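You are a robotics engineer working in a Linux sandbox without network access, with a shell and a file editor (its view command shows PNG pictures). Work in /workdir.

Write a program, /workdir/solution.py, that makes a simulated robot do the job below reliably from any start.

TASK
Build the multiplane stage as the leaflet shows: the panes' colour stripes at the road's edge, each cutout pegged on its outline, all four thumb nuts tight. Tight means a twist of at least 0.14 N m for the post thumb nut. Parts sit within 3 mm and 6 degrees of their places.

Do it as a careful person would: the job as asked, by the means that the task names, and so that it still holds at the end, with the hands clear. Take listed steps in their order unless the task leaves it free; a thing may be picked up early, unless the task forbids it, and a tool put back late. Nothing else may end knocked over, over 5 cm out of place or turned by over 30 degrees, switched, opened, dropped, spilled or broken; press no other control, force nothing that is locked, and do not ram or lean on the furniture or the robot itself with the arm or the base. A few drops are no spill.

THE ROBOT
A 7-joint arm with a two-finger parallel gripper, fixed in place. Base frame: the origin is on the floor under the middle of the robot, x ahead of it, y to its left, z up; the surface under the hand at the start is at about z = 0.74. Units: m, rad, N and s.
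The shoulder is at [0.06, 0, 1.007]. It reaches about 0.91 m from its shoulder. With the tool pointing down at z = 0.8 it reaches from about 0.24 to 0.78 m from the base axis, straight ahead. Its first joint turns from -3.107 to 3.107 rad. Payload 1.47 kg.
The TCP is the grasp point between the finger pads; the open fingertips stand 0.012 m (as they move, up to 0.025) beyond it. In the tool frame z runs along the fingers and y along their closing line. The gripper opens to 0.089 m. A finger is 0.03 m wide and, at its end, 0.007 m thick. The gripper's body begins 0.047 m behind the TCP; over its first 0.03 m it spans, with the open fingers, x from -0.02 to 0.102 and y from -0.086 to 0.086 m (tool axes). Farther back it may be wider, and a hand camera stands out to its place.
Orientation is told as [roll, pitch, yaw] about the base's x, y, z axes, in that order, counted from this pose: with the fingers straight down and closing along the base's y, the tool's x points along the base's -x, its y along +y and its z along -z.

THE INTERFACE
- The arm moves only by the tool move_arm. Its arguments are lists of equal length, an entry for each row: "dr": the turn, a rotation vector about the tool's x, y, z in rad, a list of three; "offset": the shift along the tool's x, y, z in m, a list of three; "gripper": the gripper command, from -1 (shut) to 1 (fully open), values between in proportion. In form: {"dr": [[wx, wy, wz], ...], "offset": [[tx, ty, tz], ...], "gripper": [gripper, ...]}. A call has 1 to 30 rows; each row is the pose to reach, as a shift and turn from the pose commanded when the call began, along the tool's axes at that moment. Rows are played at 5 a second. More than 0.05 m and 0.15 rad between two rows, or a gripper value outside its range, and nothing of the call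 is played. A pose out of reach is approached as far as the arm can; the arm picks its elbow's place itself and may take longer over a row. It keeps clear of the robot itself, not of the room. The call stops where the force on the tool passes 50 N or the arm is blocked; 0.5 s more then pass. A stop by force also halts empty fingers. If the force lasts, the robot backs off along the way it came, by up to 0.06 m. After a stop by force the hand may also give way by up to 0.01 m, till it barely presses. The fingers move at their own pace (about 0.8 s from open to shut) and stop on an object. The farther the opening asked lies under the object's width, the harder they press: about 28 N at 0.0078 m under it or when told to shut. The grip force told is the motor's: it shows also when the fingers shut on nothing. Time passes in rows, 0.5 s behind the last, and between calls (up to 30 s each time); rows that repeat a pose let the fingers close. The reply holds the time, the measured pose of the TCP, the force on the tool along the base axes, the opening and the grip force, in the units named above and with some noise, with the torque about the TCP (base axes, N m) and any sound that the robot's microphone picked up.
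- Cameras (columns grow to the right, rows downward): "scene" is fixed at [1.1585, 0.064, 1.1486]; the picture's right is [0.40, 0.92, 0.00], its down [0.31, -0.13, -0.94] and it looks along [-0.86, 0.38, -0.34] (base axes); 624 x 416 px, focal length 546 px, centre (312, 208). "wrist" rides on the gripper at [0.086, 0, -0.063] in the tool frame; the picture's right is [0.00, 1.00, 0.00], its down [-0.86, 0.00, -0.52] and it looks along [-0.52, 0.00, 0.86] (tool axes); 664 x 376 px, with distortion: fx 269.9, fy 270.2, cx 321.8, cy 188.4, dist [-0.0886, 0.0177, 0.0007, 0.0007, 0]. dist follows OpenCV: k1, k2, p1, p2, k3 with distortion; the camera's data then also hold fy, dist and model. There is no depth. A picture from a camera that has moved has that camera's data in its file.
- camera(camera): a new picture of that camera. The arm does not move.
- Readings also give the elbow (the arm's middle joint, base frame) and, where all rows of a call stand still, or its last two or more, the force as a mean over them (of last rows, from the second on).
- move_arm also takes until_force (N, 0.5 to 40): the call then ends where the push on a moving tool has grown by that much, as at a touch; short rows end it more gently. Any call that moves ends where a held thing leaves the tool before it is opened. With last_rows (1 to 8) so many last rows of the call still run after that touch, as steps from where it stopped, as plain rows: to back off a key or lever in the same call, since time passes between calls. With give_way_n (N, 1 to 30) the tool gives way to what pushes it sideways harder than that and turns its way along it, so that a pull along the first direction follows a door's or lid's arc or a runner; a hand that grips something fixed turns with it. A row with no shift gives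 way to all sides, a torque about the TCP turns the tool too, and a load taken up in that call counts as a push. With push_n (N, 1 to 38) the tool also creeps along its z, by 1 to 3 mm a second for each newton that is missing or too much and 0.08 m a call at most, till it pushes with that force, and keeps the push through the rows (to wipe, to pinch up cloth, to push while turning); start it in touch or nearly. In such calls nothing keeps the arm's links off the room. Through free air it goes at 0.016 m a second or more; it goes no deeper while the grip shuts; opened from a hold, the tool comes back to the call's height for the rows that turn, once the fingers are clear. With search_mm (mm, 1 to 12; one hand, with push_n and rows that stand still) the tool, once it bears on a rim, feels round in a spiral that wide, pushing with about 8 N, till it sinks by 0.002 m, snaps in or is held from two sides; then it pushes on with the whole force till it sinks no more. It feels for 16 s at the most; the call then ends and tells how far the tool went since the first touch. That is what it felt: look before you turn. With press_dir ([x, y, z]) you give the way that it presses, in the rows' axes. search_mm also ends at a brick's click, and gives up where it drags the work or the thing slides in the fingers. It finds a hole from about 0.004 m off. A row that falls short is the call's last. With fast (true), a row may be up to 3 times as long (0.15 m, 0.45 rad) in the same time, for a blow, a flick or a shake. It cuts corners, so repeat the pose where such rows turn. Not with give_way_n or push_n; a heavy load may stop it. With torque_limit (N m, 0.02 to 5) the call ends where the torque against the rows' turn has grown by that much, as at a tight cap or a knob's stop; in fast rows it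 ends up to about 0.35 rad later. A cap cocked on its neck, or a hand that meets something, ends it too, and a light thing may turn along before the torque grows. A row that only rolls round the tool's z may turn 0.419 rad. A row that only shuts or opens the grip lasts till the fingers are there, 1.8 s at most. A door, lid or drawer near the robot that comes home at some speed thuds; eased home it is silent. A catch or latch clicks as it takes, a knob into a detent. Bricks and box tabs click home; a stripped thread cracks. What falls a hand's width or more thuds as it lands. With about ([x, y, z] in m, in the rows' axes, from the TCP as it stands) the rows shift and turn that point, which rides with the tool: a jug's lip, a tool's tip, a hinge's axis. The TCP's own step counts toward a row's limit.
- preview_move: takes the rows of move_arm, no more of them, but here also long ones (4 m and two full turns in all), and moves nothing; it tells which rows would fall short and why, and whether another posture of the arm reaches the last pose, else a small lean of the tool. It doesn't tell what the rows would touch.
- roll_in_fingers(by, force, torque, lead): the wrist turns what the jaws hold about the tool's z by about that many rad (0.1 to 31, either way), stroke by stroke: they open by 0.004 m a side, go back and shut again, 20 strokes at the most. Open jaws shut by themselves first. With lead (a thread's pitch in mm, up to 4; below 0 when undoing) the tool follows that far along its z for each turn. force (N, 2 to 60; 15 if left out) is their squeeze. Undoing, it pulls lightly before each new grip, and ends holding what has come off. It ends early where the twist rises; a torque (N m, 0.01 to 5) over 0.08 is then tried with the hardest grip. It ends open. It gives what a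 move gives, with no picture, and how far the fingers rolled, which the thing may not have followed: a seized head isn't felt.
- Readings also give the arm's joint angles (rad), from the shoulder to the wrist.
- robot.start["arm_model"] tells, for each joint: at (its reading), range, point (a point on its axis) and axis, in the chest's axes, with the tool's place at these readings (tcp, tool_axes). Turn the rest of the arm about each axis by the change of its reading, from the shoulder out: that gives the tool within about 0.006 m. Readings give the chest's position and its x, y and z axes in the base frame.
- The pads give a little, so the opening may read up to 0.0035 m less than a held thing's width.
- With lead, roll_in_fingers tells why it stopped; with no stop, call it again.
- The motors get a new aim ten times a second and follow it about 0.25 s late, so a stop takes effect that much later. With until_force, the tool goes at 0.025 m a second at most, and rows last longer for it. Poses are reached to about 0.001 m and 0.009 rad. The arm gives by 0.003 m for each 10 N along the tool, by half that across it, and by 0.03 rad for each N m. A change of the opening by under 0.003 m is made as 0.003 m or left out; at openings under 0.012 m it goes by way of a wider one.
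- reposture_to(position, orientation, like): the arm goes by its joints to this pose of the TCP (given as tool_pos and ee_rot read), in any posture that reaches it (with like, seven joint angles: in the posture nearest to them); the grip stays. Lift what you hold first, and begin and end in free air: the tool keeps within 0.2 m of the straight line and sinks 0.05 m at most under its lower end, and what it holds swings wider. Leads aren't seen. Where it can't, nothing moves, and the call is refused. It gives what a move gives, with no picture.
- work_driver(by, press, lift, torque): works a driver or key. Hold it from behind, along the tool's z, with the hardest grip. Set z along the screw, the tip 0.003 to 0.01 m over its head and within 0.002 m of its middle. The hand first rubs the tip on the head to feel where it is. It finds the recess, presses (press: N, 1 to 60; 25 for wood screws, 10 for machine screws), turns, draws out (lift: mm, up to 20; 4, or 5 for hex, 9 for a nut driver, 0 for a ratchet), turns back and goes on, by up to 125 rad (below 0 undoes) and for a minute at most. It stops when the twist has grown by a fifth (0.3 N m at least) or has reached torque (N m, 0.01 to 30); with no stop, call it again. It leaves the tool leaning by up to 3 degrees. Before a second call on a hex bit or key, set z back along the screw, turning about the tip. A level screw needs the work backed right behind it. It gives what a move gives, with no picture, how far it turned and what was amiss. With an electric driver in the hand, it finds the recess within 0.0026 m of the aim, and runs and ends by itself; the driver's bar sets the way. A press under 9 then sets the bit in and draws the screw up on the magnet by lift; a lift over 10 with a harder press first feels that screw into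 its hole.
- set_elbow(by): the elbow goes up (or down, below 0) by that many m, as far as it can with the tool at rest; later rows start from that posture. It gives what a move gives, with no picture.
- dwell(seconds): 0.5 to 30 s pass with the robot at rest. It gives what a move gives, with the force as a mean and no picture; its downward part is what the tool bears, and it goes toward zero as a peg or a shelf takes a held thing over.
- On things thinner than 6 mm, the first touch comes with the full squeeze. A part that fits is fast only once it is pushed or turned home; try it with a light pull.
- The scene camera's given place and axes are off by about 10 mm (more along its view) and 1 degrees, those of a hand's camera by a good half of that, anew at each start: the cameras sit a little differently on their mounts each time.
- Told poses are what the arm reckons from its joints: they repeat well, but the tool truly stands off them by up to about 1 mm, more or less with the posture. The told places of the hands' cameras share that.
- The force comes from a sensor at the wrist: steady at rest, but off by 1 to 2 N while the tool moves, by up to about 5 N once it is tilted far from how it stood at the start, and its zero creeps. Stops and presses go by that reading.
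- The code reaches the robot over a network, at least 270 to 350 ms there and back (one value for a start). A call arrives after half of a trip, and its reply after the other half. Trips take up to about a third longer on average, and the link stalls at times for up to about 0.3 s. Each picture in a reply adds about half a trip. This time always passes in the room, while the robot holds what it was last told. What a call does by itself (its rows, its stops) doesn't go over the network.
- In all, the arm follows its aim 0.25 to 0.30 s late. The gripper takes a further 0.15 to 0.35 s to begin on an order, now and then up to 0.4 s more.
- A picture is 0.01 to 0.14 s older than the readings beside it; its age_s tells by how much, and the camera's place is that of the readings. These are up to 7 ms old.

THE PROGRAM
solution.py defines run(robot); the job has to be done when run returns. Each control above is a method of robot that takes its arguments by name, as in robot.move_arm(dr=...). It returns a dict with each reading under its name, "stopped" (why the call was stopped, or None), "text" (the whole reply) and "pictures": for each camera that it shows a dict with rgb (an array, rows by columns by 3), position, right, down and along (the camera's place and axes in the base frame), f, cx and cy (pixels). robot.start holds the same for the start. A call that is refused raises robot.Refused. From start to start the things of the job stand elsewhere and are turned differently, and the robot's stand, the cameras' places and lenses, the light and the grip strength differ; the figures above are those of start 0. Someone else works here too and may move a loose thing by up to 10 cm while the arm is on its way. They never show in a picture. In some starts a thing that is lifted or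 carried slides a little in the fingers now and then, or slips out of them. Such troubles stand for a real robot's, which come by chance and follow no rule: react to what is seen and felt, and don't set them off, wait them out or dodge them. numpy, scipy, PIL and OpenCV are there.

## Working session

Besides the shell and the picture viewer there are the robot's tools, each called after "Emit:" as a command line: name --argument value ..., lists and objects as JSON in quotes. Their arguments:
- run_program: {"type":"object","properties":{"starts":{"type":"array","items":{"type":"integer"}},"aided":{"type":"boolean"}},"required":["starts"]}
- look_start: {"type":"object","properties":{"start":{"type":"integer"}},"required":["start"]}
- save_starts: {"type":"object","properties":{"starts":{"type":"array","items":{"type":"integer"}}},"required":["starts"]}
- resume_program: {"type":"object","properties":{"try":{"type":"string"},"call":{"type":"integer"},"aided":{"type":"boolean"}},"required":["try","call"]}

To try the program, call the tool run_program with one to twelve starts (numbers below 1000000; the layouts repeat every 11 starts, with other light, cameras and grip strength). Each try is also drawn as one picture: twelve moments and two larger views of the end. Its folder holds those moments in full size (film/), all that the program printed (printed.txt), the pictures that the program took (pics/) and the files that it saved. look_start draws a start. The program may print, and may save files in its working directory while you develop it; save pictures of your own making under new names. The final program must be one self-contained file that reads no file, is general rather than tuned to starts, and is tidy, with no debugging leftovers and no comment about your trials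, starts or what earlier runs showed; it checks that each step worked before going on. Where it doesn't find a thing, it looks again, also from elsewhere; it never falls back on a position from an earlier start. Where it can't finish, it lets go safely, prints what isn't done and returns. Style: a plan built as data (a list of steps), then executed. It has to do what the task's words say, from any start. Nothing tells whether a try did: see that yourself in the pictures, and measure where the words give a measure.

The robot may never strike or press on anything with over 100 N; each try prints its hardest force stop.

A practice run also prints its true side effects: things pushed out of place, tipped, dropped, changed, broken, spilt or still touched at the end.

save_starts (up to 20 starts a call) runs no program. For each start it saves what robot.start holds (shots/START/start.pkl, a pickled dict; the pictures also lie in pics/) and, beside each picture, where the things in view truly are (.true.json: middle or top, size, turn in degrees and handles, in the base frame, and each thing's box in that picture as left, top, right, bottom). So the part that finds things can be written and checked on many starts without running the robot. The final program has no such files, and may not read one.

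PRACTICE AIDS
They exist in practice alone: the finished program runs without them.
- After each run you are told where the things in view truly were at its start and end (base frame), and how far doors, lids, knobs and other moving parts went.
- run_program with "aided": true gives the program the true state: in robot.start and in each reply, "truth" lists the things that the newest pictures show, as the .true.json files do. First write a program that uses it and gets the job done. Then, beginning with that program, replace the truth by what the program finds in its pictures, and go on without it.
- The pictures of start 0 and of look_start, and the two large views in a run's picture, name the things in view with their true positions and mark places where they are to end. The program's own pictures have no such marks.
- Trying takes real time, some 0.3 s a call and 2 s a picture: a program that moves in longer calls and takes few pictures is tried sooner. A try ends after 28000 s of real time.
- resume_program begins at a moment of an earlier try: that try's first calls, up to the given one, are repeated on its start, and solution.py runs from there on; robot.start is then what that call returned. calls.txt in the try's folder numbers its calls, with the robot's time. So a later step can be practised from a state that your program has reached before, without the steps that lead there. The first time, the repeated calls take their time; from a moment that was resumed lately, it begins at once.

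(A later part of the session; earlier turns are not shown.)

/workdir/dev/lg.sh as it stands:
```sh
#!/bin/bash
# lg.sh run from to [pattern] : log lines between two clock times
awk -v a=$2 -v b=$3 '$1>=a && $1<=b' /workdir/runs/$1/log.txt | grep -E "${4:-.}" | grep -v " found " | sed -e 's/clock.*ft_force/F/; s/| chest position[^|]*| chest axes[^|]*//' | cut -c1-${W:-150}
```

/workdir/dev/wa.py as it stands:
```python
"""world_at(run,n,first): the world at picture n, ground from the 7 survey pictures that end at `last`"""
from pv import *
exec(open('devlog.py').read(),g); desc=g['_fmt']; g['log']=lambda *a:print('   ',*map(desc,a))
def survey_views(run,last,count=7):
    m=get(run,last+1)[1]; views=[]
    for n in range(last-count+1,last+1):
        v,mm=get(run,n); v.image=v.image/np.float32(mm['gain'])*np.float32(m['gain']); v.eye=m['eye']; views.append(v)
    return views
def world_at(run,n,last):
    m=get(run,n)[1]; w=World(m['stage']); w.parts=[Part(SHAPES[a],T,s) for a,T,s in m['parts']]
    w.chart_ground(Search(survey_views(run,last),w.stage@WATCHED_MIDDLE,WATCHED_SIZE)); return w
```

```bash
cd /workdir; W=190 dev/lg.sh 022_start89 240 500; cat src/50_grips.py
```

```text
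 244 p30 INSPECT thumb nut 0.516 0.72 0 <199.0 -81.0 2.7 y52.8 t2.8>
 244 p30 TAKE thumb nut <-121.1 26.1 3.0 y-7.2 t0.0> g0,0/105 f1 l0 d10
 257 p31 refit thumb nut 0.631 0.918 0.918 [0.0 -0.3 0.1 0.3 1.5 0.1] tilt 0.0891
 260 p32 refit thumb nut 0.62 0.817 0.726 [0.2 -0.0 0.4 0.7 1.3 0.2] tilt 0.0838
 267 p32 gripped 0.0201 0.0203 [0.6 -0.2 0.4 2.9 -2.0 1.1]
 270 p33 hold 0.704 [0.0 0.1 -0.0 -0.1 0.3 -0.0] slid 0.708 [0.0 0.1 -0.1 -0.1 2.5 -0.1]
 270 p33 PUT DOWN <-131.4 -92.5 3.0 y135.0 t0.0>
 275 p33 off aim [-0.2 0.2 -1.0 -0.5 -6.1 1851.2] t_torque: [-0.04, 0.01, 0.0] | opening: 0.0 | grasp_force: 22.5 | joint angles: [0.675, 0.37, 0.066, 1.744, -0.026, 1.025, -0.452] | elbow: 
 276 p33 TROUBLE the thumb nut slipped out of the fingers
 300 p40 relocate [np.float64(0.86), np.float64(0.86), np.float64(0.18), np.float64(0.44)] [0.0 0.0 0.0 -0.0 -0.0 0.8]
 345 p42 straightened [1.508, 0.503, -0.913, 1.84, 0.773, 1.012, 1.55] [0.524, 0.297, 0.218, 1.847, 0.227, 0.899, 1.897] None
 347 p43 INSPECT thumb nut 0.508 0.609 0.939 <-151.5 -60.2 -1.0 y-94.9 t91.6>
 371 p46 INSPECT thumb nut 0.303 0.422 0.26 <76.3 -199.4 13.7 y-78.6 t104.0>
 396 p49 INSPECT thumb nut 0.293 0.4 0.921 <-158.1 -61.9 -4.7 y-144.8 t165.2>
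 396 p49 missing []
 396 p49 TAKE thumb nut <-151.5 -60.2 0.0 y-68.5 t90.0> g0,0/1015 f0 l15 d2 sh-10
 433 p50 refit first 0.498 0.676
 433 p50 refit thumb nut 0.498 0.676 0.675 [0.3 0.4 0.0 -0.1 -0.2 2.3] tilt 90
 435 p51 refit first 0.527 0.653
 435 p51 refit thumb nut 0.527 0.653 0.638 [-0.0 -0.6 -0.1 2.2 5.8 2.9] tilt 90.4
 442 p51 gripped 0.0201 0.0203 [0.2 -0.6 -0.3 -0.8 -1.4 3.1]
 445 p52 hold 0.768 [-0.0 0.4 -0.1 -0.3 1.3 0.9] slid 0.795 [0.0 0.4 -0.1 -1.0 7.2 2.5]
 445 p52 PUT DOWN <-124.9 -53.3 -0.4 y60.0 t106.0>
 453 p53 hold 0.672 [-0.0 0.3 -0.0 -0.1 -0.3 0.1] slid 0.683 [-0.1 0.4 0.1 -0.5 -6.0 0.4]
 456 p53 lower False -0.199 [0.2 -0.1 0.1] [0.03, 0.02, -0.01]
 459 p53 lower True 6.2 [0.1 -0.4 0.5] [0.07, 0.0, -0.03]
 460 p53 lower True 6.2 [0.0 -0.2 0.6] [0.02, 0.0, -0.01]
 460 p53 put down at 1.21
 487 p56 INSPECT thumb nut 0.518 0.609 0.938 <-121.8 -55.7 -1.0 y60.0 t95.0>
 487 p56 STEP tall riser(74,0) 0.0706
 487 p56 TAKE tall riser <271.0 -144.9 19.9 y-1.4 t0.0> g0,0/0 f0 l0 d13
 497 p57 refit tall riser 0.962 0.967 0.968 [0.4 0.2 -0.2 3.8 -3.2 -0.7] tilt 0.282
 500 p58 refit tall riser 0.8 0.938 0.918 [-0.2 -0.0 -0.1 1.7 0.8 0.8] tilt 0.106


# ---------------------------------------------------------------- choosing grips

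RELEASE_GAP, STANDOFF, DEEPEST_DROP, NEIGHBOURHOOD = 7 * MM, 0.04, 7 * MM, 0.05
EASY, UNTURNED, UNDER_WAY, DISC_TIP, STEEPEST = 5.0, 20.0, 0.1, 21 * DEG, 66.5 * DEG
Way = namedtuple("Way", "grasp flip lean depth gap shift skew roll level", defaults=[0, 0, False])


class Grip:
    """A way to take a part that lies face up at T. `tool` is the tool's pose for it, `opening` that
    of the fingers on their way in, and `holds` are the poses that the part may then have in the
    tool: skewed fingers turn it into line as they shut."""

    way_in = lift = UP

    def __init__(self, way, T):
        grasp, lean, roll = way.grasp, way.lean, way.roll
        self.way, self.width = way, grasp.width
        self.opening = grasp.width / np.cos(way.skew) + 0.034 * abs(np.tan(way.skew)) + way.depth * abs(np.sin(roll)) + way.gap
        from_corner = min(FINGER_WIDTH / 2, 0.3 * way.depth / max(abs(np.sin(lean)), 1e-6))
        contact = np.array([np.sign(lean) * (from_corner - FINGER_WIDTH / 2) + way.shift, 0, tip_reach(grasp.width)])
        sunk = (way.depth - (from_corner + np.sign(lean) * way.shift) * abs(np.sin(lean))
                - (grasp.width / 2 + 7 * MM) * abs(np.sin(roll)))
        frame = flat(*(apply(T, grasp.point) - apply(flat(0, 0, 0, yaw_of(T)), grasp.point)), yaw_of(T)) if way.level else T
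        yaw = grasp.angle + (way.flip - 0.5) * np.pi
        self.tool, *aligned = (frame @ pose(grasp.point - sunk * UP - axes @ contact, axes) for axes in (
            tool_axes(yaw + way.skew, lean, roll), tool_axes(yaw, lean, roll), tool_axes(yaw, lean)))
        self.holds = [inv(tool) @ T for tool in aligned[:2 if roll else 1]]

    def lying(self, part, hold):
        """How the part is to be set down on the plane z = 0. A cutout stays tipped as it is, and a
        disc is tipped so that it falls over its pegs and shows their line."""
        shape = part.shape
        if shape.hides_pegs:
            line = 0 if part.pegs_known else np.arctan2(hold[1, 1], hold[1, 0])
            return shape.lying(slanted([DISC_TIP / DEG], [line / DEG - 90])[0])
        return shape.lying(-part.T[2, :3] if shape.kind == "cutout" else -UP)


class TurningGrip(Grip):
    """A way to take a part by a handle, however it lies, so as to set it down nearer to face up."""

    def __init__(self, way, T):
        handle = way.grasp
        closing = T[:3, :3] @ handle.axis * (1 - 2 * way.flip)
        axes = tool_axes(np.arctan2(-closing[0], closing[1]), way.lean, np.arcsin(closing[2]))
        self.way, self.width, self.opening = way, handle.width, handle.width + way.gap
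        self.tool = pose(apply(T, handle.point) - axes @ (way.shift, 0, tip_reach(handle.width) - way.depth), axes)
        self.holds = [inv(self.tool) @ T]

    def best_rest(self, shape, T, hold):
        """The cheapest (cost, direction that points down, drop) with which to let go of what was taken from T."""
        costs, downs = map(np.array, zip(*shape.rests, (UNTURNED, -T[2, :3])))
        present = costs[downs @ -T[2, :3] > np.cos(0.2)].min()
        costs = np.where((costs > present - 1) & (costs > 4), UNTURNED, costs)
        in_tool = downs @ hold[:3, :3].T
        hand = (hand_boxes(self.width + RELEASE_GAP) * in_tool[:, None, None]).max(2).sum(2).max(1)
        drops = np.maximum(hand + 1.7 * MM - (in_tool @ apply(hold, shape.hull).T).max(1), 0)
        leans = np.arccos(np.clip(in_tool[:, 2], -1, 1))
        costs = costs + drops / (2.5 * MM) + (leans / (50 * DEG)) ** 2 + 50 * ((drops > DEEPEST_DROP) | (leans > STEEPEST))
        return costs.min(), downs[costs.argmin()], drops[costs.argmin()]

    def lying(self, part, hold):
        _, down, drop = self.best_rest(part.shape, part.T, hold)
        return raised(part.shape.lying(down), drop)


def grip_for(way, T):
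    return (TurningGrip if isinstance(way.grasp, Handle) else Grip)(way, T)


@cache
def ways_to_grip(shape, fetching):
    """The ways to grip a shape that lies face up, as (cost, way). A part that is only fetched to a
    better place may be taken more steeply and askew."""
    leans = {"riser": [0, 10, 20, 30], "pane": [0, 10, 20], "cutout": [0, 10, 20, 30, 40], "nut": [0, 2, 4, 6, 8, 11]}[shape.kind]
    depths = {1.0: 0, 0.68: 3.0 if shape.kind == "pane" else 1.5}
    shifts, skews, rolls, levels = [0], [0], [0], [False]
    if fetching:
        leans = [0, 10, 20, 30, 40, 47, 54, 60]
        if shape.kind == "nut":
            depths, shifts = {1.4: 0, 1.0: 0.3}, [0, 8, -8]
        elif shape.kind == "pane":
            skews = [0, 10, -10, 20, -20]
        elif shape.kind == "riser":
            depths, skews, rolls = {1.2: 0, 1.0: 0.5}, [0, 15, -15, 30, -30, 45, -45], [0, 10, -10, 20, -20]
        else:
            depths, levels = {2.0: 0.5, 1.6: 0.5, 1.3: 0.5, 1.0: 0, 0.72: 1.5}, [False, True]
    ways = []
    for grasp, flip, lean, depth, gap, shift, skew, roll, level in itertools.product(
            shape.grasps, (0, 1), leans + [-lean for lean in leans[1:5]], depths, (12, 7), shifts, skews, rolls, levels):
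        cost = (grasp.cost / (3 if fetching else 1) + abs(lean) / 12 + (lean / 40) ** 2 + 0.2 * (lean < 0) + depths[depth]
                + 0.1 * (gap < 12) + abs(shift) / 8 + abs(skew) * shape.radius / 0.9 + abs(roll) / 3 + level * (1 + 3 * (depth < 1.2)))
        ways.append((cost, Way(grasp, flip, lean * DEG, grasp.depth * depth, gap * MM, shift * MM, skew * DEG, roll * DEG, level)))
    return ways


def ways_to_turn(shape, T):
    """The ways to grip a shape at T by its handles, as (cost, way). Steep fingers touch it with a corner of their pads."""
    ways = []
    for handle in shape.handles:
        slope = abs(T[2, :3] @ handle.axis)
        for flip, lean, depth, shift in itertools.product((0, 1), (0, 15, 30, 40, 50, 58, 65, -15, -28, -37), (14, 9, 5, 3, 1.5),
                                                          (0, 6, -6, 10, -10, 12.5, -12.5)) if slope < 0.67 else []:
            grip = TurningGrip(Way(handle, flip, lean * DEG, depth * MM, 12 * MM, shift * MM), T)
            if lowest(grip.tool, finger_boxes(grip.width)) > TABLE_Z:
                cost = handle.cost + 2 * slope + (lean / 50) ** 2 + 4.5 / depth + (shift / 11) ** 2 + grip.best_rest(shape, T, grip.holds[0])[0]
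                ways += [(cost, grip.way), (cost + 0.1, grip.way._replace(gap=7 * MM))] * int(cost < 50)
    return ways


class Site:
    """The surroundings of a place, with what it costs to work there. Plans keep the whole of
    their margins; work under way may use up most of them."""

    def __init__(self, world, part, T, margin=1.0):
        self.world, self.part, self.shape, self.T, self.margin, self.known = world, part, part.shape, T, margin, {}

    @cached_property
    def others(self):
        return self.world.obstacles(self.T[:3, 3], self.part)

    @cached_property
    def everything(self):
        return np.vstack([self.others, apply(self.T, self.shape.body)])

    @cached_property
    def overhead(self):
        return self.others[self.others[:, 2] > apply(self.T, self.shape.hull)[:, 2].max() + 8 * MM]

    def gap(self, poses, opening, points):
        return hand_gap(poses, opening, points, 1.2 * MM * self.margin)

    def crowding(self, gap):
        return np.inf if gap < LEAST_ROOM * self.margin else 4 * (1 - gap / ROOM) ** 2 + (1 - gap / ROOM)

    def strain(self, tool):
        """The cost of a tool pose near the end of the arm's range, or near the leaflet."""
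        spare, twist = wrist_pose(tool)
        if spare < 3 * MM * self.margin or abs(twist) > 2.85 - 0.3 * self.margin or -tool[2, 2] < np.cos(STEEPEST) - 0.1 * (1 - self.margin):
            return np.inf
        swing = 2.5 * np.clip(wrist_swing(tool) - 1.2, 0, 1) if spare > 0.06 else 0
        return max(0, 1 - spare / 0.015) + max(0, abs(twist) - 2.0) + 0.05 * abs(twist) + swing + 200 * self.world.intrusion(tool)

    def taking(self, grip):
        """The cost of taking the part with a grip; also settles its way in and the direction of its lift."""
        tool, back = grip.tool, -grip.tool[:3, 2]

        def entering(direction):
            return self.crowding(self.gap([nudged(tool, by * direction) for by in (0, 0.01, 0.025, STANDOFF)], grip.opening, self.everything))

        def lifting(direction):
            shifts = [6 * MM * UP + by * direction for by in (0, 0.015, 0.03, 0.05, 0.08)]
            return self.crowding(min(
                self.gap([tool] + [nudged(tool, shift) for shift in shifts], grip.width, self.others),
                self.gap([nudged(tool, STANDOFF * grip.way_in + by * direction) for by in (0.02, 0.045)], grip.opening, self.others),
                *(gap_to(nudged(self.T, shift), self.shape.bounds, self.overhead) for shift in shifts)))

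        cost = self.strain(tool)
        if cost == np.inf or self.crowding(self.gap([tool], grip.opening, self.everything)) == np.inf:
            return np.inf
        extra, _, grip.way_in = min((entering(way) + 0.3 * k, k, way) for k, way in enumerate((back, upward(tool))))
        more, _, grip.lift = min((lifting(way), k, way) for k, way in enumerate((UP, back)))
        return cost + extra + more

    def lowering(self, tool, width, entry):
        """The cost of lowering the tool to a pose from over the entry height, and of opening it there."""
        key = (np.round(tool, 3) + 0.0).tobytes()
            cost = self.strain(tool) + self.strain(raised(tool, entry + 5 * MM))
            if cost < np.inf:
                way_down = [raised(tool, by) for by in (0, 0.008, 0.02, 0.035, 0.055)]
                cost += self.crowding(min(self.gap(way_down, width + RELEASE_GAP, self.others), self.gap([tool], width, self.others)))
            self.known[key] = cost

    def seating(self, hold, width, entry):
        """The cheapest (cost, yaw) at which the part, held at `hold`, goes into its seat here."""
        folds = self.shape.folds or 24
        return min((self.lowering(self.T @ flat(0, 0, 0, yaw) @ inv(hold), width, entry), yaw)
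                   for yaw in 2 * np.pi * np.arange(folds) / folds)


def choose_grip(world, part, step=None, T=None, limit=np.inf, seat=None):
    """The cheapest (cost, grip) that takes a part from T to its seat for the step; without a step,
    one that only fetches or turns it."""
    site, best = Site(world, part, part.T if T is None else T), (limit, None)
    seat = seat or step and Site(world, part, world.stage @ seat_of(step))
    ways = ways_to_grip(part.shape, step is None) if tilt_of(site.T) < FALLEN else []
    if step is None and tilt_of(site.T) > 0.45:
        ways = ways + ways_to_turn(part.shape, site.T)
    if step and part.shape.kind == "nut":
        needed = max(0, 4 * MM - wrist_pose(raised(seat.T, 0.032) @ pose(turn=FINGERS_DOWN))[0]) / HAND_LENGTH
        ways = [(cost, way) for cost, way in ways if abs(way.lean) < needed + 2 * DEG * bool(needed) + 1e-6]
    for cost, way in sorted(ways, key=lambda way: way[0]):
        if cost >= best[0]:
            break
        cost += sum(0.7 + 2.5 * (failed.flip == way.flip and abs(failed.lean - way.lean) < 0.2) for place, failed in world.failures
                    if failed.grasp is way.grasp and np.linalg.norm(place - site.T[:3, 3]) < 0.02)
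        grip = grip_for(way, site.T)
        cost += site.taking(grip)
        if step and cost < best[0]:
            cost += seat.seating(grip.holds[0], grip.width, entry_of(step))[0]
        if cost < best[0]:
            best = cost, grip
    return best


def resting_places(world, part, lying):
    """Poses at which a part could be set down for a new grip: a pane on the tips of the posts,
    beside its holes, and other parts on the open mat, with more room if they may fall over."""
    shape = part.shape
    if shape.kind == "pane":
        return [world.stage @ flat(x, 0, POST_HEIGHT * MM + shape.height, yaw) for yaw in (0, np.pi) for x in (-0.012, 0.012)]
    lying, unsteady = nudged(lying, -shape.middle(lying) * (1, 1, 0)), tilt_of(part.T) > FALLEN
    things = [world.ground[world.ground[:, 2] > MAT_Z + MM], apply(world.stage, SHAPES["base"].body)]
    things += [world.ground[world.ground[:, 2] < MAT_Z - MM]] * int(unsteady) + [other.points for other in world.besides(part)]
    things, places = cKDTree(np.vstack(things)[:, :2]), []
    middles = world.mat.data[::11]
    for other in world.loose:
        if other.needs_room and other is not part:
            middles = middles[cKDTree(other.points[:, :2]).query(middles)[0] > NEIGHBOURHOOD + shape.radius]
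    for middle in middles[things.query(middles)[0] > 17 * MM]:
        for turn in np.arange(0, 360 / (shape.folds or 360) if abs(lying[2, 2]) > 0.99 else 360, 45) * DEG:
            T = flat(*middle, MAT_Z, yaw_of(world.stage) + turn) @ lying
            footprint = apply(T, shape.body[::7])
            room = things.query(footprint[:, :2])[0].min()
            if room > 7 * MM and world.on_mat(footprint).all():
                places.append((np.linalg.norm(middle - world.stage[:2, 3]) - 12 * min(room, 0.045 if unsteady else 0.025), T))
    return [T for _, T in sorted(places, key=lambda place: place[0])]


def landed(shape, T):
    """About how a part comes to lie that is let go at T."""
    if (0.6 if shape.kind == "cutout" else 0.1) < tilt_of(T) < 1.25:
        return flat(*shape.middle(T)[:2], MAT_Z + shape.height, yaw_of(T))
    return resting(shape, T)


def choose_rest(world, part, grip, hold, step, later):
    """Where to set down a part that is held at `hold`, so that in the world `later` it can be taken
    to its seat or, failing that, be turned further."""
    seat, best, passed = Site(later, part, later.stage @ seat_of(step)), (np.inf, None), []
    for T in resting_places(world, part, grip.lying(part, hold)):
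        if any(np.linalg.norm(T[:3, 3] - other[:3, 3]) < 0.025 and np.abs(T - other).max() < 0.3 for other in passed):
            continue
        cost, yaw = Site(world, part, T).seating(hold, grip.width, 0)
        if cost < EASY:
            passed.append(T)
            T = T @ flat(0, 0, 0, yaw)
            then = landed(part.shape, T)
            if tilt_of(then) < FALLEN:
                cost, patience = cost + choose_grip(later, part, step, then, min(best[0], 2 * EASY), seat)[0], 6
            else:
                cost, patience = cost + choose_grip(world, part, None, then, UNTURNED)[0], 0.7
            best = min(best, (cost, T), key=lambda place: place[0])
            if best[0] < 1 + len(passed) / patience or len(passed) > 60:
                break
    return best[1]
```

```bash
cd /workdir; cat src/20_shapes.py; cat dev/t_turn2.py
```

```text
# ---------------------------------------------------------------- the kit (mm)
# A part's frame lies in the middle of its upper face; the stage's y points from the road to the sky.

TABLE_Z = 0.740
MAT_THICKNESS, PLATE_THICKNESS, PANE_THICKNESS = 9.0, 10.0, 3.0
MAT_Z = TABLE_Z + MAT_THICKNESS * MM
POST_X, POST_Y, POST_HEIGHT = 74.0, 48.0, 88.0
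CUTOUT_THICKNESS, PEG_LENGTH = 8.0, 6.0
GRIP_X, GRIP_WIDTH, GRIP_LENGTH, GRIP_HEIGHT = 97.0, 12.0, 34.0, 13.0
NUT_RADIUS, NUT_HEIGHT, BOSS_RADIUS = 10.15, 13.0, 6.4


def inside(corners, spacing, margin=0.0):
    """A grid of points within a polygon, at least `margin` from its rim."""
    corners = np.asarray(corners, np.float32)
    axes = [np.arange(-(size // spacing) / 2, (size // spacing) / 2 + 0.1) * spacing + middle for size, middle
            in zip(np.ptp(corners, axis=0) - 2 * margin, (corners.min(0) + corners.max(0)) / 2)]
    return np.array([(x, y) for x in axes[0] for y in axes[1]
                     if cv2.pointPolygonTest(corners, (float(x), float(y)), True) >= margin - 1e-3])


def scattered(corners, count):
    """So many points, spread over a polygon and clear of its rim."""
    area = cv2.contourArea(np.asarray(corners, np.float32))
    points = inside(corners, np.sqrt(area / count) / 3, margin=min(2.5, np.ptp(corners, axis=0).min() / 2.2))
    chosen = [points[0]]
    while len(chosen) < count:
        chosen.append(points[np.linalg.norm(points[:, None] - chosen, axis=2).min(1).argmax()])
    return np.array(chosen)


def at_height(xy, z):
    return np.c_[xy, np.full(len(xy), z)] * MM


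def shell(corners, foot, top, spacing=4.0):
    """Points over the surface of a prism."""
    rim = walk(corners, spacing)[0]
    levels = np.linspace(foot, top, int((top - foot) // (2 * spacing)) + 2)
    return np.vstack([at_height(inside(corners, spacing), z) for z in ([top, foot] if top - foot > 5 else [top])]
                     + [at_height(rim, z) for z in levels])


def patch(colour, corners, z, count, face=UP):
    """Spots of a colour on a level face, as (colour, point, normal)."""
    return [(colour, point, face) for point in at_height(scattered(corners, count), z)]


def coat(colour, corners, foot, top, spacing):
    """Spots of a colour on the sides and the underside of a prism."""
    xy, along = walk(corners, spacing)
    outward = np.cross(np.c_[along, np.zeros(len(xy))], UP)
    return list(zip(itertools.repeat(colour), at_height(xy, (foot + top) / 2), outward)) + patch(colour, corners, foot, 14, -UP)


def slanted(tilts, azimuths=range(0, 360, 30)):
    """The directions of a part that point down when it is tilted so far towards these of its sides."""
    return [np.array([np.sin(t * DEG) * np.cos(a * DEG), np.sin(t * DEG) * np.sin(a * DEG), -np.cos(t * DEG)])
            for t in tilts for a in azimuths]


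def priced(cost, downs):
    return [(cost, down) for down in downs]


def turned_over(thickness):
    return pose((0, 0, -thickness * MM), (0, np.pi, 0))


# A mark stands out from the points beside it, or else from all round it, for eyes within a cone about its normal.
Mark = namedtuple("Mark", "point normal cone beside", defaults=[None])
Handle = namedtuple("Handle", "point axis width cost")


class Grasp:
    """Fingers closing along `angle` on a width, about a point, with the tips `depth` under the top."""

    def __init__(self, x, y, z, angle, width, depth, cost=0.0):
        self.point, self.angle = np.array([x, y, z]) * MM, angle * DEG
        self.width, self.depth, self.cost = width * MM, depth * MM, cost

    def handle(self, z):
        return Handle(self.point + z * MM * UP, np.array([np.cos(self.angle), np.sin(self.angle), 0]), self.width, self.cost / 3)


class Shape:
    """A kind of part: its edges, its body, its coloured spots, and its grasps from above. `folds`
    tells at how many yaws it looks the same, and `boxes` hold what can't be seen through.

    For a part that has fallen: it may lie with any of `downs` pointing down, of which `face_up`
    leave its face on top. Its `marks` tell a pose from its look-alike `twins`. Held by one of its
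    `handles`, it can be turned and let go with one of the `rests` down, each at a cost."""

    def __init__(self, name, kind, height, edges, body, spots, grasps, folds=1):
        self.name, self.kind, self.height = name, kind, height * MM
        self.edges, self.body, self.grasps, self.folds = edges, body, grasps, folds
        self.spot_colours, self.spots, self.spot_normals = map(np.array, zip(*spots))
        self.radius = np.linalg.norm(body[:, :2], axis=1).max()
        self.hides_pegs = kind == "cutout" and folds > 1
        self.bounds = self.boxes = np.array([[body.min(0), body.max(0)]])
        self.hull = body[ConvexHull(body).vertices]
        self.face_up = self.downs = [-UP]
        self.marks, self.twins, self.handles, self.rests = [], [], [], []

    def middle(self, T):
        return apply(T, self.bounds[0].mean(0))

    def holds_within(self, points, depth):
        """Which of the points, in the shape's frame, lie so deep inside its outline."""
        sides = ConvexHull(self.hull[:, :2]).equations
        return (np.abs(points[:, 2] + self.height / 2) < self.height / 2 - depth) & ((points[:, :2] @ sides[:, :2].T + sides[:, 2]).max(1) < -depth)

    def upper_spots(self, T):
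        """The places and colours of the spots that look up at this pose."""
        upper = self.spot_normals @ T[2, :3] > 0.5
        return apply(T, self.spots[upper]), self.spot_colours[upper]

    def lying(self, down):
        """The pose in which the shape rests on the plane z = 0 with this of its directions down."""
        T = pose(turn=unit(np.cross(down, -UP) + (0, 1e-9, 0)) * np.arccos(np.clip(-down[2], -1, 1)))
        return raised(T, -apply(T, self.hull)[:, 2].min())


def base_shape():
    x = np.linspace(-63, 63, 43)
    edges = Edges().marking(np.c_[x, -13.85 + 4.1 * np.sin((x + 15.1) * 2 * np.pi / 101.4)], 0, closed=False)
    edges.marking([(-63, -25.4), (63, -25.4)], 0, closed=False, spacing=3)
    edges.marking([(65.1, -23), (65.1, 58.2), (-65.1, 58.2), (-65.1, -23)], 0, closed=False, spacing=3)
    for middle in np.arange(-2, 3) * 26.1 - 0.55:
        edges.marking([(middle - 6, -47.3), (middle + 6, -47.3)], 0, BRIGHT_LINE, closed=False)
        for side in (-1, 1):
            end = middle + side * 7.3
            edges.marking([(end, -47.3 - side * 0.3), (end, -47.3 + side * 0.3)], 0, BRIGHT_INSIDE, closed=False)
    plate = rectangle(0, 0, 169.6, 119.6)
    edges.marking(plate, 0, spacing=4, weight=0.4)
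    posts = [shell(circle(sx * POST_X, sy * POST_Y, 3, count=8), 0, POST_HEIGHT, 3) for sx in (-1, 1) for sy in (-1, 1)]
    spots = (patch("sky", rectangle(0, 28, 124, 54), 0, 16) + patch("hill", rectangle(0, -21, 124, 6), 0, 6)
             + patch("road", rectangle(0, -36, 124, 14), 0, 6) + patch("mat", rectangle(0, -74, 170, 12), 0, 6))
    return Shape("base", "base", PLATE_THICKNESS, edges, np.vstack(posts + [shell(plate, -PLATE_THICKNESS, 0)]), spots, [])


def riser_shape(name, colour, height):
    bar, holes = rectangle(0, 0, 18, 118), [(0, -POST_Y), (0, POST_Y)]
    edges, signs = Edges().prism(bar, -height, 0, spacing=3), np.c_[np.sign(bar), np.zeros(4)]
    edges.uprights(bar, np.arange(-height + 1.5, 0, 3), signs * (1, 0, 0), signs * (0, 1, 0), STEP, 0.5)
    spots = patch(colour, rectangle(0, 0, 16, 84), 0, 14) + coat(colour, bar, -height, 0, 6)
    for hole in holes:
        edges.marking(circle(*hole, 3.8), 0, DARK_INSIDE, spacing=1.2)
        edges.marking(circle(*hole, 3.8)[::-1], -height, DARK_INSIDE, spacing=1.2, face=-UP)
        spots += patch("hole", circle(*hole, 3), 0, 2)
    grasps = [Grasp(0, y, 0, 0, 18, 13, abs(y) / 15) for y in (0, -12, 12, -24, 24, -36, 36, -48, 48)]
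    shape = Shape(name, "riser", height, edges, shell(bar, -height, 0), spots, grasps, folds=2)
    shape.downs = [-UP] + slanted([90], [0, 90]) + slanted([25], [0, 90]) + slanted([65], [0])
    shape.marks = [Mark(point, face, 0.45) for z, face in ((-0.5, UP), (0.5 - height, -UP)) for point in at_height(holes, z)]
    middle = flat(0, 0, -height / 2 * MM)
    shape.twins = [middle @ pose(turn=(0, turn * DEG, 0)) @ inv(middle) for turn in (90, -90)]
    shape.handles = [Handle(np.array([0, y, -height / 2]) * MM, axis, width * MM, 0.0) for y in (0, -20, 20, -36, 36, -48, 48)
                     for axis, width in ((np.array([1.0, 0, 0]), 18), (UP, height))]
    shape.rests = priced(0, [UP, -UP]) + priced(5, slanted([90], [90, 270]))
    return shape


def cutout_shape(name, colour, outline, pegs, grasps, sides, face=None, prints=(), folds=1):
    """`sides` are the directions of the sides on which it can stand, `face` holds its spots if it isn't all of its colour."""
    outline, pegs, height = np.asarray(outline, float), np.asarray(pegs, float), CUTOUT_THICKNESS + PEG_LENGTH
    edges = Edges().prism(outline, -CUTOUT_THICKNESS, 0, spacing=1.5, foot_weight=0.7)
    for corners, closed in prints:
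        edges.marking(corners, 0, closed=closed, spacing=1.5)
    body = np.vstack([shell(outline, -CUTOUT_THICKNESS, 0, 3), at_height(pegs, -height), at_height(pegs, 3 - height)])
    spots = (face or patch(colour, outline, 0, 20)) + coat(colour, outline, -CUTOUT_THICKNESS, 0, 3)
    shape = Shape(name, "cutout", height, edges, body, spots,
                  [Grasp(x, y, 0, angle, width, 6, cost) for x, y, angle, width, cost in grasps], folds)
    shape.outline, shape.pegs = outline, pegs
    tipped = [slanted([np.arctan2(PEG_LENGTH, (side * (outline[:, 1] - pegs[0, 1])).max()) / DEG], [90 * side])[0] for side in (-1, 1)]
    shape.face_up = [-UP] + tipped
    shape.downs = shape.face_up + [UP] + slanted([90], sides) + slanted([50, 130], [0] if folds > 1 else range(0, 360, 90))
    shape.marks = ([Mark(point, -UP, 0.0) for point in at_height(pegs, PEG_LENGTH / 2 - height)]
                   + [Mark(np.r_[np.mean(corners, axis=0), 0] * MM, UP, 0.6) for corners, closed in prints if closed])
    shape.twins = [turned_over(CUTOUT_THICKNESS)]
    shape.handles = [grasp.handle(-5.3) for grasp in shape.grasps]
    if shape.hides_pegs:
        shape.twins = [T @ flat(0, 0, 0, yaw * DEG) for T in shape.twins + [np.eye(4)] for yaw in range(0, 180, 15)]
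        sides = range(0, 360, 15)
    else:
        rim, along = walk(outline, 12)
        shape.handles += [Handle(point, UP, CUTOUT_THICKNESS * MM, 1.0)
                          for point in at_height(rim + 4 * along[:, ::-1] * (-1, 1), -CUTOUT_THICKNESS / 2)]
    shape.rests = (priced(0, tipped) + priced(0.3, [-UP]) + priced(0.5, slanted([20])) + priced(1.2, slanted([40]))
                   + priced(2, slanted([55])) + priced(3, slanted([65]))
                   + sum((priced(cost, slanted([tilt], sides)) for cost, tilt in ((5, 78), (6, 90), (6.6, 98))), []))
    return shape


def pane_shape(name, colour, outlines):
    edges, body, spots = Edges(), [shell(rectangle(0, 0, 208, 120), -PANE_THICKNESS, 0)], []
    for side in (-1, 1):
        grip = rectangle(side * GRIP_X, 0, GRIP_WIDTH, GRIP_LENGTH)
        edges.prism(grip, 0, GRIP_HEIGHT, spacing=2.5, foot_weight=0.5)
        body.append(shell(grip, 0, GRIP_HEIGHT))
        spots += patch(colour, grip, GRIP_HEIGHT, 8)
    stripe = rectangle(0, -56, 52, 3.6)
    edges.marking(stripe, 0, spacing=2.5)
    for shape, place in outlines:
        edges.marking(shape.outline + place, 0, BRIGHT_LINE, spacing=2.5)
    grasps = [Grasp(side * GRIP_X, 0, GRIP_HEIGHT, 0, GRIP_WIDTH, 11.5) for side in (-1, 1)]
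    shape = Shape(name, "pane", PANE_THICKNESS, edges, np.vstack(body), spots + patch(colour, stripe, 0, 5), grasps)
    shape.boxes = np.array([[grip.min(0), grip.max(0)] for grip in body[1:]])
    return shape


def nut_shape():
    """A knurled wheel with a boss under it."""
    rim, boss, outward = circle(0, 0, NUT_RADIUS), circle(0, 0, BOSS_RADIUS, count=18), np.c_[circle(0, 0, 1, count=18), np.zeros(18)]
    edges = Edges().prism(circle(0, 0, 9.9), -10.4, -0.2, spacing=2, foot_weight=0.4)
    edges.marking(circle(0, 0, 3.1), 0, DARK_INSIDE, spacing=0.8)
    edges.marking(circle(0, 0, 3.1)[::-1], -NUT_HEIGHT, DARK_INSIDE, spacing=0.8, face=-UP)
    edges.uprights(9.9 * outward[:, :2], (-2, -5, -8), outward, outward, CONTOUR, 0.8)
    edges.add(np.c_[boss, np.full(18, -NUT_HEIGHT)], np.cross(UP, outward), *[unit(outward - 0.7 * UP)] * 2, STEP, 0.8)
    spots = patch("brass", rim, 0, 12) + patch("hole", circle(0, 0, 2), 0, 2) + coat("brass", rim, -10, 0, 2)
    grasps = [Grasp(0, 0, 0, angle, 2 * NUT_RADIUS, 7) for angle in range(0, 180, 15)]
    body = np.vstack([shell(rim, -10, 0, 3), shell(boss, -NUT_HEIGHT, -10, 3)])
    shape = Shape("thumb nut", "nut", NUT_HEIGHT, edges, body, spots, grasps, folds=0)
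    shape.downs = [-UP] + slanted([90], [90])
    shape.marks = [Mark((BOSS_RADIUS * out - 11.5 * UP) * MM, unit(out - UP), 0.9, np.array([2.2 * out + 1.5 * UP, -1.8 * out - 1.5 * UP]) * MM)
                   for out in outward]
    shape.twins = [turned_over(10), turned_over(NUT_HEIGHT)]
    shape.handles = [grasp.handle(-5) for grasp in grasps]
    shape.rests = priced(0, [-UP]) + sum((priced(cost, slanted([tilt], range(0, 360, 15)))
                                          for cost, tilt in ((1, 12), (2.5, 24), (6, 90), (6.2, 98), (6.8, 106))), [])
    return shape


def kit():
    disc, crown = circle(0, 0, 16), circle(0, 7, 17)
    tree = np.vstack([circle(0, 7, 17, -76.4, 256.4), [(-4, -24), (4, -24)]])
    cloud = np.vstack([circle(14, -3.5, 10, -90, 105, 14), circle(0, 0.9, 12.6, 34, 146, 10),
                       circle(-14, -3.5, 10, 75, 270, 14)])
    house = [(-18, -23), (18, -23), (18, 5.7), (0, 23), (-18, 5.7)]
    house_prints = [(rectangle(side * 10.1, -2.3, 7.5, 7.7), True) for side in (-1, 1)] + [
        ([(3.8, -22), (3.8, -9.6), (-3.8, -9.6), (-3.8, -22)], False), ([(-16, 5.7), (16, 5.7)], False)]
    ramp = [(-23, -14), (23, -14), (23, 14), (13.1, 14), (-23, -8.9)]
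    cat = [(-16.6, -24), (15.4, -24), (17.5, 4.5), (1.5, 24), (-17.5, 24)]
    shapes = [
        base_shape(), nut_shape(),
        riser_shape("tall riser", "wood", 30), riser_shape("medium riser", "brown", 24),
        riser_shape("low riser", "black", 18),
        cutout_shape("sun", "yellow", disc, [(-8, 0), (8, 0)], [(0, 0, angle, 32, 0) for angle in range(0, 180, 15)], [90], folds=2),
        cutout_shape("cloud", "white", cloud, [(-11, -3.5), (11, -3.5)], [(0, 0, 90, 27, 0), (0, -3.5, 0, 48, 1)], [-90, 62, 118]),
        cutout_shape("tree", "green", tree, [(-9, 7), (9, 7)],
                     [(0, 7, angle, 34, abs(angle) / 40) for angle in (0, -15, 15, -28, 28)] + [(0, 0, 90, 48, 1)],
                     [-26, -90, -154, 90], patch("green", crown, 0, 15) + patch("brown", rectangle(0, -17, 8, 14), 0, 5),
                     [(circle(0, 7, 17, 259, 281, 3), False)]),
        cutout_shape("house", "red", house, [(-10, -6.5), (10, -6.5)], [(0, -6.5, 0, 36, 0), (0, 0, 90, 46, 1)],
                     [-90, 0, 46, 134, 180], patch("red", rectangle(0, -8.6, 36, 28.7), 0, 20), house_prints),
        cutout_shape("ramp", "orange", ramp, [(-11.7, -7), (11.7, -7)], [(15, 0, 90, 28, 0), (0, -11, 0, 46, 0.5)], [-90, 0, 122]),
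        cutout_shape("cat", "cream", cat, [(-9.5, -10.5), (9, -10.5)], [(-3, 0, 90, 48, 0), (0.2, -3, 1, 34.6, 0.3)], [-90, -4, 39, 90, 181])]
    shapes = {shape.name: shape for shape in shapes}
    for colour, outlines in OUTLINES.items():
        name = f"{colour} pane"
        shapes[name] = pane_shape(name, colour, [(shapes[cutout], place) for cutout, place in outlines.items()])
    return shapes


OUTLINES = {"blue": {"sun": (36.0, 32.4), "cloud": (-29.7, 31.0)},
            "green": {"tree": (40.0, -0.4), "house": (-38.0, 3.7)},
            "purple": {"ramp": (31.0, -35.2), "cat": (-15.3, -18.2)}}
SHAPES = kit()
from wa import *
import time
run='021_start79'
for n in (236,243,264,285):
    w=world_at(run,n,209); nut=[p for p in w.loose][0]
    t=time.time(); c,gr=choose_grip(w,nut); print(n,desc(inv(w.stage)@nut.T),'r',np.hypot(*(nut.T[:2,3]-SHOULDER[:2])).round(3),'axis-bearing',round(wrap(np.arctan2(nut.T[1,2],nut.T[0,2])-bearing(nut.T[:3,3]))/DEG),round(c,1),desc(gr))
    site=Site(w,nut,nut.T); k=0
    for cost,way in sorted(ways_to_turn(nut.shape,nut.T),key=lambda w:w[0]):
        g2=grip_for(way,nut.T); br=g2.best_rest(nut.shape,nut.T,g2.holds[0])
        if br[1][2]<-0.8 and way.gap>.01 and k<5:
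            k+=1; print('    ',round(cost,1),desc(g2),'strain',site.strain(g2.tool),np.round(wrist_pose(g2.tool),3),'gap',site.gap([g2.tool],g2.opening,site.everything),site.taking(g2))
    t=time.time(); T=choose_rest(w,nut,gr,gr.holds[0],PLAN[-1],w); print('  rest',desc(inv(w.stage)@T),round(time.time()-t,1)); c,g3=choose_grip(w,nut,None,landed(nut.shape,T)); print('  then',round(c,1),desc(g3))
```

```bash
cd /workdir; cat src/27_judge.py src/25_search.py; cat dev/pv.py | head -40
```

```text
# ---------------------------------------------------------------- judging what is seen

CLEAR, DOUBTFUL, FAINT = 0.55, 0.36, 0.2
FALLEN = 0.75


def best_views(views, point, count):
    """Those of the views that show the point best."""
    views = [view for view in views if view.shows(point[None])[0]]
    return sorted(views, key=lambda view: np.linalg.norm((view.place - point) * (1, 1, 0.6)))[:count]


def colour_match(shape, T, views):
    """How well the shape's spots have their colours at this pose, from 0 to 1."""
    (points, colours), matches = shape.upper_spots(T), []
    for view in views if len(points) else []:
        pixels = view.project(points)
        rgb, shown = view.sample(pixels[None])[0], view.shows(points, pixels)
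        matches += [likeness(rgb[shown & (colours == colour)], colour) for colour in set(colours)]
    matches = np.concatenate(matches) if matches else []
    return np.mean(matches) if len(matches) > 3 else 0.0


def ochre_round(shape, T, views):
    """How much of what the views show round the shape is ochre, from 0 to 1."""
    shares = [0.0]
    for view in views:
        ring = shape.middle(T) + circle(0, 0, 1.6 * shape.radius, count=16) @ view.pose[:3, :2].T
        pixels = view.project(ring)
        shares += list(likeness(view.sample(pixels[None])[0], "ochre")[view.shows(ring, pixels)])
    return np.mean(shares)


def marks_seen(shape, T, views):
    """How plainly the views show the marks that face them at this pose, from -1 to 1; 0 where none does."""
    play, evidence = MM * np.array([(0, 0, 0), (1, 0, 0), (-1, 0, 0), (0, 1, 0), (0, -1, 0)]), []
    for view, mark in itertools.product(views, shape.marks):
        middles = apply(T, mark.point + play)
        if unit(view.place - middles[0]) @ T[:3, :3] @ mark.normal > mark.cone and view.shows(middles[:1])[0]:
            beside = circle(0, 0, 6 * MM, count=8) @ view.pose[:3, :2].T if mark.beside is None else mark.beside @ T[:3, :3].T
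            logs = np.log(view.sample(view.project(middles[:, None] + np.vstack([np.zeros(3), beside]))) + 20)
            contrast = np.linalg.norm(logs[:, 1:] - logs[:, :1], axis=2).min(1).max()
            evidence.append(contrast ** 2 / (contrast ** 2 + 0.14 ** 2))
    return 2 * np.mean(evidence) - 1 if evidence else 0.0


def sighting(shape, guess, views, sigma=(6 * MM,) * 3 + (0.25,) * 3, reaches=(7, 5, 4, 3, 2, 2)):
    """Fits a shape that lies near the guess; the fit's `merit` takes in its colours too. For a
    riser it counts whether its holes show, and whether it lies on a face. The round yellow parts have
    to stand out from what is round them."""
    fit = fit_edges(shape.edges, guess, views, sigma, reaches)
    in_view = min(1.0, fit.count / (0.2 * shape.edges.weight.sum()))
    fit.merit = fit.score * np.sqrt(colour_match(shape, fit.T, views)) * in_view
    if shape.kind == "riser":
        fit.merit *= (1 + 0.2 * marks_seen(shape, fit.T, views)) * (1 if np.abs(fit.T[2, :3]).max() > np.cos(0.06) else 0.86)
    if shape.kind == "nut" or shape.hides_pegs:
        fit.merit *= np.clip(1.25 - 1.8 * ochre_round(shape, fit.T, views), 0, 1)
    return fit


def examine(shape, guess, views, tries):
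    """The best fit of a shape about a guess. Till it is a clear one, it is shaken and fitted anew."""
    views, chance = best_views(views, guess[:3, 3], 3), np.random.default_rng(len(views))
    fits, turn = [sighting(shape, guess, views)], min(0.25, 6 * MM / shape.radius)
    for k in range(tries):
        fits = sorted(fits, key=lambda fit: -fit.merit)[:3]
        if fits[0].merit > CLEAR + 0.12 or fits[0].merit > CLEAR and k > tries / 4:
            break
        shaken = nudged(fits[k % len(fits)].T, chance.normal(0, 4 * MM, 3), chance.normal(0, turn, 3))
        fits.append(sighting(shape, shaken, views))
    if shape.kind == "riser":
        T = max(fits, key=lambda fit: fit.merit).T
        upright = max(np.vstack([T[:3, :3].T, -T[:3, :3].T]), key=lambda axis: axis[2])
        fits.append(sighting(shape, nudged(T, turn=np.cross(upright, UP)), views, (4 * MM,) * 3 + (0.01, 0.01, 0.1)))
    return max(fits, key=lambda fit: fit.merit)


def overlaps(shape, T, parts):
    """Whether a shape at this pose would take up the room of any of the parts."""
    spots = shape.upper_spots(T)[0]
    return any(np.mean(cKDTree(apply(part.T, part.shape.spots)).query(spots)[0] < 6 * MM) > 0.4
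               or shape.holds_within(apply(inv(T) @ part.T, part.shape.body), 3.3 * MM).sum() > 3 for part in parts
               if len(spots) and np.linalg.norm(part.T[:3, 3] - T[:3, 3]) < shape.radius + part.shape.radius)


def likely_places(search, shape, downs, grounds, count):
    places = [place for down in downs for ground in grounds for place in search.find(shape, down, ground, count)]
    return [T for _, T in sorted(places, key=lambda place: -place[0])]


def candidates(search, shape, downs, grounds, is_free):
    """Yields fits of a shape at free poses: the clear ones as they come, then the others, the best first."""
    places, unclear = likely_places(search, shape, downs, grounds, 10), []
    for count, tries in ((50, 4), (12, 30)):
        for T in itertools.islice(filter(is_free, places), count):
            fit = examine(shape, T, search.views, tries)
            if fit.merit > CLEAR and is_free(fit.T):
                yield fit
            else:
                unclear.append(fit)
        places = [fit.T for fit in sorted(unclear, key=lambda fit: -fit.merit)]
    for fit in sorted(unclear, key=lambda fit: -fit.merit):
        if fit.merit > FAINT and is_free(fit.T):
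            yield fit


def scrutinise(search, shape, guess, grounds, is_free):
    """The best fit, in any posture, of a shape that close views show about a guess."""
    def best(fits, count):
        fits = sorted((fit for fit in fits if is_free(fit.T)), key=lambda fit: -fit.merit * (1 + 0.25 * marks_seen(shape, fit.T, views)))
        return [fit for k, fit in enumerate(fits) if k == 0 or np.abs(difference(fit.T, fits[k - 1].T) / (2 * MM, 2 * MM, 2 * MM, 0.1, 0.1, 0.1)).max() > 1][:count]

    views = search.views
    places = [guess] + list(itertools.islice(filter(is_free, likely_places(search, shape, shape.downs, grounds, 2)), 30))
    fits = best([sighting(shape, T, views) for T in places], 5)
    fits = best([examine(shape, fit.T, views, 20) for fit in fits], 2)
    fits = best(fits + [sighting(shape, fit.T @ twin, views) for fit in fits for twin in shape.twins], 1)
    return fits[0] if fits else None


def resting(shape, T):
    """A fitted pose without a tilt that is only noise. A riser is the same either way up, and
    round parts get the axis that they are tipped about as their x."""
    if shape.kind == "riser" and T[2, 2] < 0:
        T = T @ turned_over(shape.height / MM)
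    if tilt_of(T) < (0.2 if shape.kind == "nut" else 0.04):
        return flat(*T[:3, 3], yaw_of(T))
    if shape.kind == "nut" and tilt_of(T) > np.pi - 0.2:
        return pose(T[:3, 3], (np.pi, 0, 0))
    if shape.kind == "nut" and abs(T[2, 2]) < 0.12:
        T = nudged(T, turn=np.cross(T[:3, 2], unit(T[:3, 2] * (1, 1, 0))))
    if (shape.hides_pegs or shape.kind == "nut") and 0.2 < tilt_of(T) < np.pi - 0.2:
        axis = np.cross(UP, T[:3, 2]) @ T[:3, :3]
        return T @ flat(0, 0, 0, wrap(2 * np.arctan2(axis[1], axis[0])) / 2)
    return T


# ---------------------------------------------------------------- searching pictures

PALETTE = {
    "sky": [(185, 218, 238), (215, 235, 248)], "hill": [(179, 201, 154)], "road": [(156, 155, 156)],
    "mat": [(97, 127, 110)], "hole": [(20, 14, 6), (48, 42, 34)],
    "wood": [(223, 186, 139), (248, 212, 152)], "brown": [(144, 107, 84)], "black": [(62, 61, 61), (98, 96, 96)],
    "yellow": [(245, 215, 62), (200, 170, 38), (240, 232, 128)],
    "white": [(241, 241, 236)], "green": [(92, 154, 96), (56, 118, 52)], "red": [(195, 69, 64), (160, 42, 40)],
    "orange": [(237, 145, 71), (205, 112, 36)], "cream": [(236, 226, 204)], "blue": [(62, 108, 178), (100, 135, 180)],
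    "purple": [(132, 90, 171)], "brass": [(125, 100, 38), (198, 160, 68), (240, 222, 125), (245, 243, 210)],
    "ochre": [(125, 100, 38), (160, 120, 30), (198, 160, 68), (215, 175, 70)]}
CELL, LEVEL, DIRECTIONS = 3 * MM, 6 * MM, 8


def likeness(rgb, colour):
    """How well pixels match a colour, from 0 to 1; hue counts for more than brightness."""
    logs = np.log(np.maximum(rgb, 0) + 20)
    best = 0
    for sample in np.log(np.array(PALETTE[colour], np.float32) + 20):
        offset = logs - sample
        brightness = offset.mean(-1)
        hue = ((offset - brightness[..., None]) ** 2).sum(-1) / (0.075 + 0.13 * np.linalg.norm(sample - sample.mean())) ** 2
        best = np.maximum(best, np.exp(-0.5 * (hue + (brightness / 0.27) ** 2)))
    return best


class Chart:
    """A level rectangle about a frame, each place as the most upright view shows it. Its layers
    tell where there is each colour, each direction of edge, and a dark pit."""

    def __init__(self, views, frame, size):
        x, y = ((np.arange(round(side / CELL)) + 0.5) * CELL - side / 2 for side in size)
        self.points = apply(frame, np.stack(np.broadcast_arrays(x[None], y[:, None], 0.0), -1))
        picture, upright = np.zeros((3 * len(y), 3 * len(x), 3), np.float32), np.zeros((len(y), len(x)))
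        for view in views:
            pixels = view.project(self.points)
            sight = view.place - self.points
            merit = view.shows(self.points, pixels, margin=6) * sight[..., 2] ** 2 / (sight ** 2).sum(-1) ** 1.25
            better = np.kron(merit > upright, np.ones((3, 3), bool))
            picture[better] = view.sample(cv2.resize(pixels, None, fx=3, fy=3))[better]
            upright = np.maximum(upright, merit)
        picture = cv2.GaussianBlur(picture, (0, 0), 0.6)
        self.colours, self.shown = picture[1::3, 1::3].copy(), upright > 0
        roots = np.sqrt(np.maximum(picture, 0))
        dx, dy = (cv2.Sobel(roots, cv2.CV_32F, *order) / 8 for order in ((1, 0), (0, 1)))
        cosine, sine, power = (dx * dx - dy * dy).mean(2), 2 * (dx * dy).mean(2), (dx * dx + dy * dy).mean(2)
        grey, ring = roots.mean(2), cv2.circle(np.zeros((13, 13), np.uint8), (6, 6), 6, 1)
        depth = cv2.dilate(np.maximum(cv2.erode(grey, ring) - grey, 0), np.ones((5, 5)))[1::3, 1::3]
        self.layers = {"pit": (255 * self.shown * depth / (depth + 1)).astype(np.uint16)}
        for k in range(DIRECTIONS):
            angle = 2 * np.pi * k / DIRECTIONS
            across = np.maximum(-(cosine * np.cos(angle) + sine * np.sin(angle)) / (power + 1e-9), 0)
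            response = (across ** 2 * power / (power + 0.22 ** 2)).astype(np.float32)
            self.layers[k] = (255 * self.shown * cv2.dilate(response, np.ones((4, 4)))[1::3, 1::3]).astype(np.uint16)

    def layer(self, key):
        if key not in self.layers:
            self.layers[key] = (255 * self.shown * likeness(self.colours, key)).astype(np.uint16)
        return self.layers[key]


class Search:
    """Looks for shapes in some views, within a rectangle about a frame."""

    def __init__(self, views, frame, size):
        self.views, self.frame, self.size, self.charts = views, frame, size, {}

    def chart(self, z):
        level = round(z / LEVEL)
        if level not in self.charts:
            self.charts[level] = Chart(self.views, flat(*self.frame[:2, 3], level * LEVEL, yaw_of(self.frame)), self.size)
        return self.charts[level]

    def mean(self, points, keys, z, yaw, border):
        """For each place of a template, the mean of the layers under its points."""
        rows, columns = np.array(self.chart(z + points[0, 2]).shown.shape) - 2 * border
        total = np.zeros((rows, columns), np.uint16)
        cells = np.rint(apply(flat(0, 0, 0, yaw), points)[:, :2] / CELL).astype(int) + border
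        for (i, j), height, key in zip(cells.tolist(), points[:, 2].tolist(), keys):
            total += self.chart(z + height).layer(key)[j:j + rows, i:i + columns]
        return total * np.float32(1 / (255 * len(points)))

    def find(self, shape, down, ground, count):
        """The likeliest places of a shape that lies on this ground with this of its directions down, as (score, pose)."""
        lying, edges = shape.lying(down), shape.edges
        along, upward = edges.along @ lying[:3, :3].T, (edges.faces @ -down).max(1)
        upper = np.flatnonzero(np.where(edges.kind == CONTOUR, np.abs(upward) < 0.2, upward > 0.5) & (np.abs(along[:, 2]) < 0.7))
        upper = upper[::int(np.ceil(len(upper) / 70))]
        points, along = apply(lying, edges.point[upper]), along[upper]
        spots, colours = shape.upper_spots(lying)
        holes = spots[colours == "hole"]
        radius = np.linalg.norm(np.vstack([points, spots])[:, :2], axis=1).max()
        border = int(radius / CELL) + 2
        folds = shape.folds if abs(down[2]) > 0.99 else 1
        span = 2 * np.pi / folds if folds else 0
        best, best_yaw = 0, 0
        for yaw in np.linspace(0, span, int(span * radius / (1.3 * CELL)) + 1, endpoint=False):
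            directions = np.rint((np.arctan2(along[:, 1], along[:, 0]) + yaw) * DIRECTIONS / np.pi).astype(int) % DIRECTIONS
            score = self.mean(points, directions.tolist(), ground, yaw, border) * self.mean(spots, colours.tolist(), ground, yaw, border)
            if len(holes):
                score *= 0.5 + self.mean(holes, ["pit"] * len(holes), ground, yaw, border)
            best_yaw, best = np.where(score > best, yaw, best_yaw), np.maximum(score, best)
        peaks = np.argwhere((best == ndimage.maximum_filter(best, 7)) & (best > 0.04))
        peaks = sorted(map(tuple, peaks), key=lambda peak: -best[peak])[:count]
        places = self.chart(ground + points[0, 2]).points[border:, border:]
        return [(best[peak], flat(*places[peak][:2], ground, best_yaw[peak] + yaw_of(self.frame)) @ lying) for peak in peaks]
"""pv.py run pics... : sheet of the program's pictures with the world overlaid (held part in magenta)."""
from common import *
g=src(); globals().update(g)
def run_dir(r): return sorted(glob.glob(f'/workdir/runs/*_start{r}' if '_' not in r else f'/workdir/runs/{r}'))[-1]
def get(r,n):
    d=run_dir(r); m=[x for x in pickle.load(open(d+'/meta.pkl','rb')) if x['n']==n][0]
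    f=[f for f in sorted(glob.glob(d+'/pics/*wrist.png'),key=lambda f:int(os.path.basename(f).split('_')[0])) if not os.path.basename(f).startswith('000')][n-1]
    v=View(pic(f),m['eye']); v.image=v.image*np.float32(m['gain']); v.tool=v.told@inv(MOUNT)
    v=v.hidden_by(v.tool,np.vstack([finger_boxes(m['opening']+MM),BODY_BOXES[:1]]))
    return v,m
if __name__=='__main__':
    ims=[]; a=sys.argv[1:]; mode='full'
    for x in a:
        if x in('full','tcp','raw'): mode=x; continue
        r,n=x.split(':'); v,m=get(r,int(n))
        items=[(SHAPES[m['held']].edges,v.tool@m['hold'])] if m['held'] else [(SHAPES[n_].edges,T) for n_,T,s in m['parts']]
        if mode=='raw': im=np.clip(v.image,0,255).astype(np.uint8)[...,::-1].copy()
        elif mode=='full': im=overlay(v,items,1)
        else:
            im=overlay(v,items,3); c=(v.project(apply(v.tool,[(0,0,.028)]))[0]*3).astype(int); im=cv2.copyMakeBorder(im,300,300,300,300,0)[c[1]+100:c[1]+476,c[0]+134:c[0]+466].copy()
        cv2.putText(im,x,(3,14),0,.5,(0,255,255),1); ims.append(im)
    per=1328//ims[0].shape[1]; ims+=[ims[0]*0]*(-len(ims)%min(per,len(ims)))
    cv2.imwrite('/workdir/tmp/a.png',np.vstack([np.hstack(ims[i:i+per]) for i in range(0,len(ims),per)]))
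```

```bash
cd /workdir/dev; export OMP_NUM_THREADS=1; cat wa.py; python pv.py full 022_start89:179 022_start89:180 022_start89:181 022_start89:295
```

```text
"""world_at(run,n,first): the world at picture n, ground from the 7 survey pictures that end at `last`"""
from pv import *
exec(open('devlog.py').read(),g); desc=g['_fmt']; g['log']=lambda *a:print('   ',*map(desc,a))
def survey_views(run,last,count=7):
    m=get(run,last+1)[1]; views=[]
    for n in range(last-count+1,last+1):
        v,mm=get(run,n); v.image=v.image/np.float32(mm['gain'])*np.float32(m['gain']); v.eye=m['eye']; views.append(v)
    return views
def world_at(run,n,last):
    m=get(run,n)[1]; w=World(m['stage']); w.parts=[Part(SHAPES[a],T,s) for a,T,s in m['parts']]
    w.chart_ground(Search(survey_views(run,last),w.stage@WATCHED_MIDDLE,WATCHED_SIZE)); return w
```

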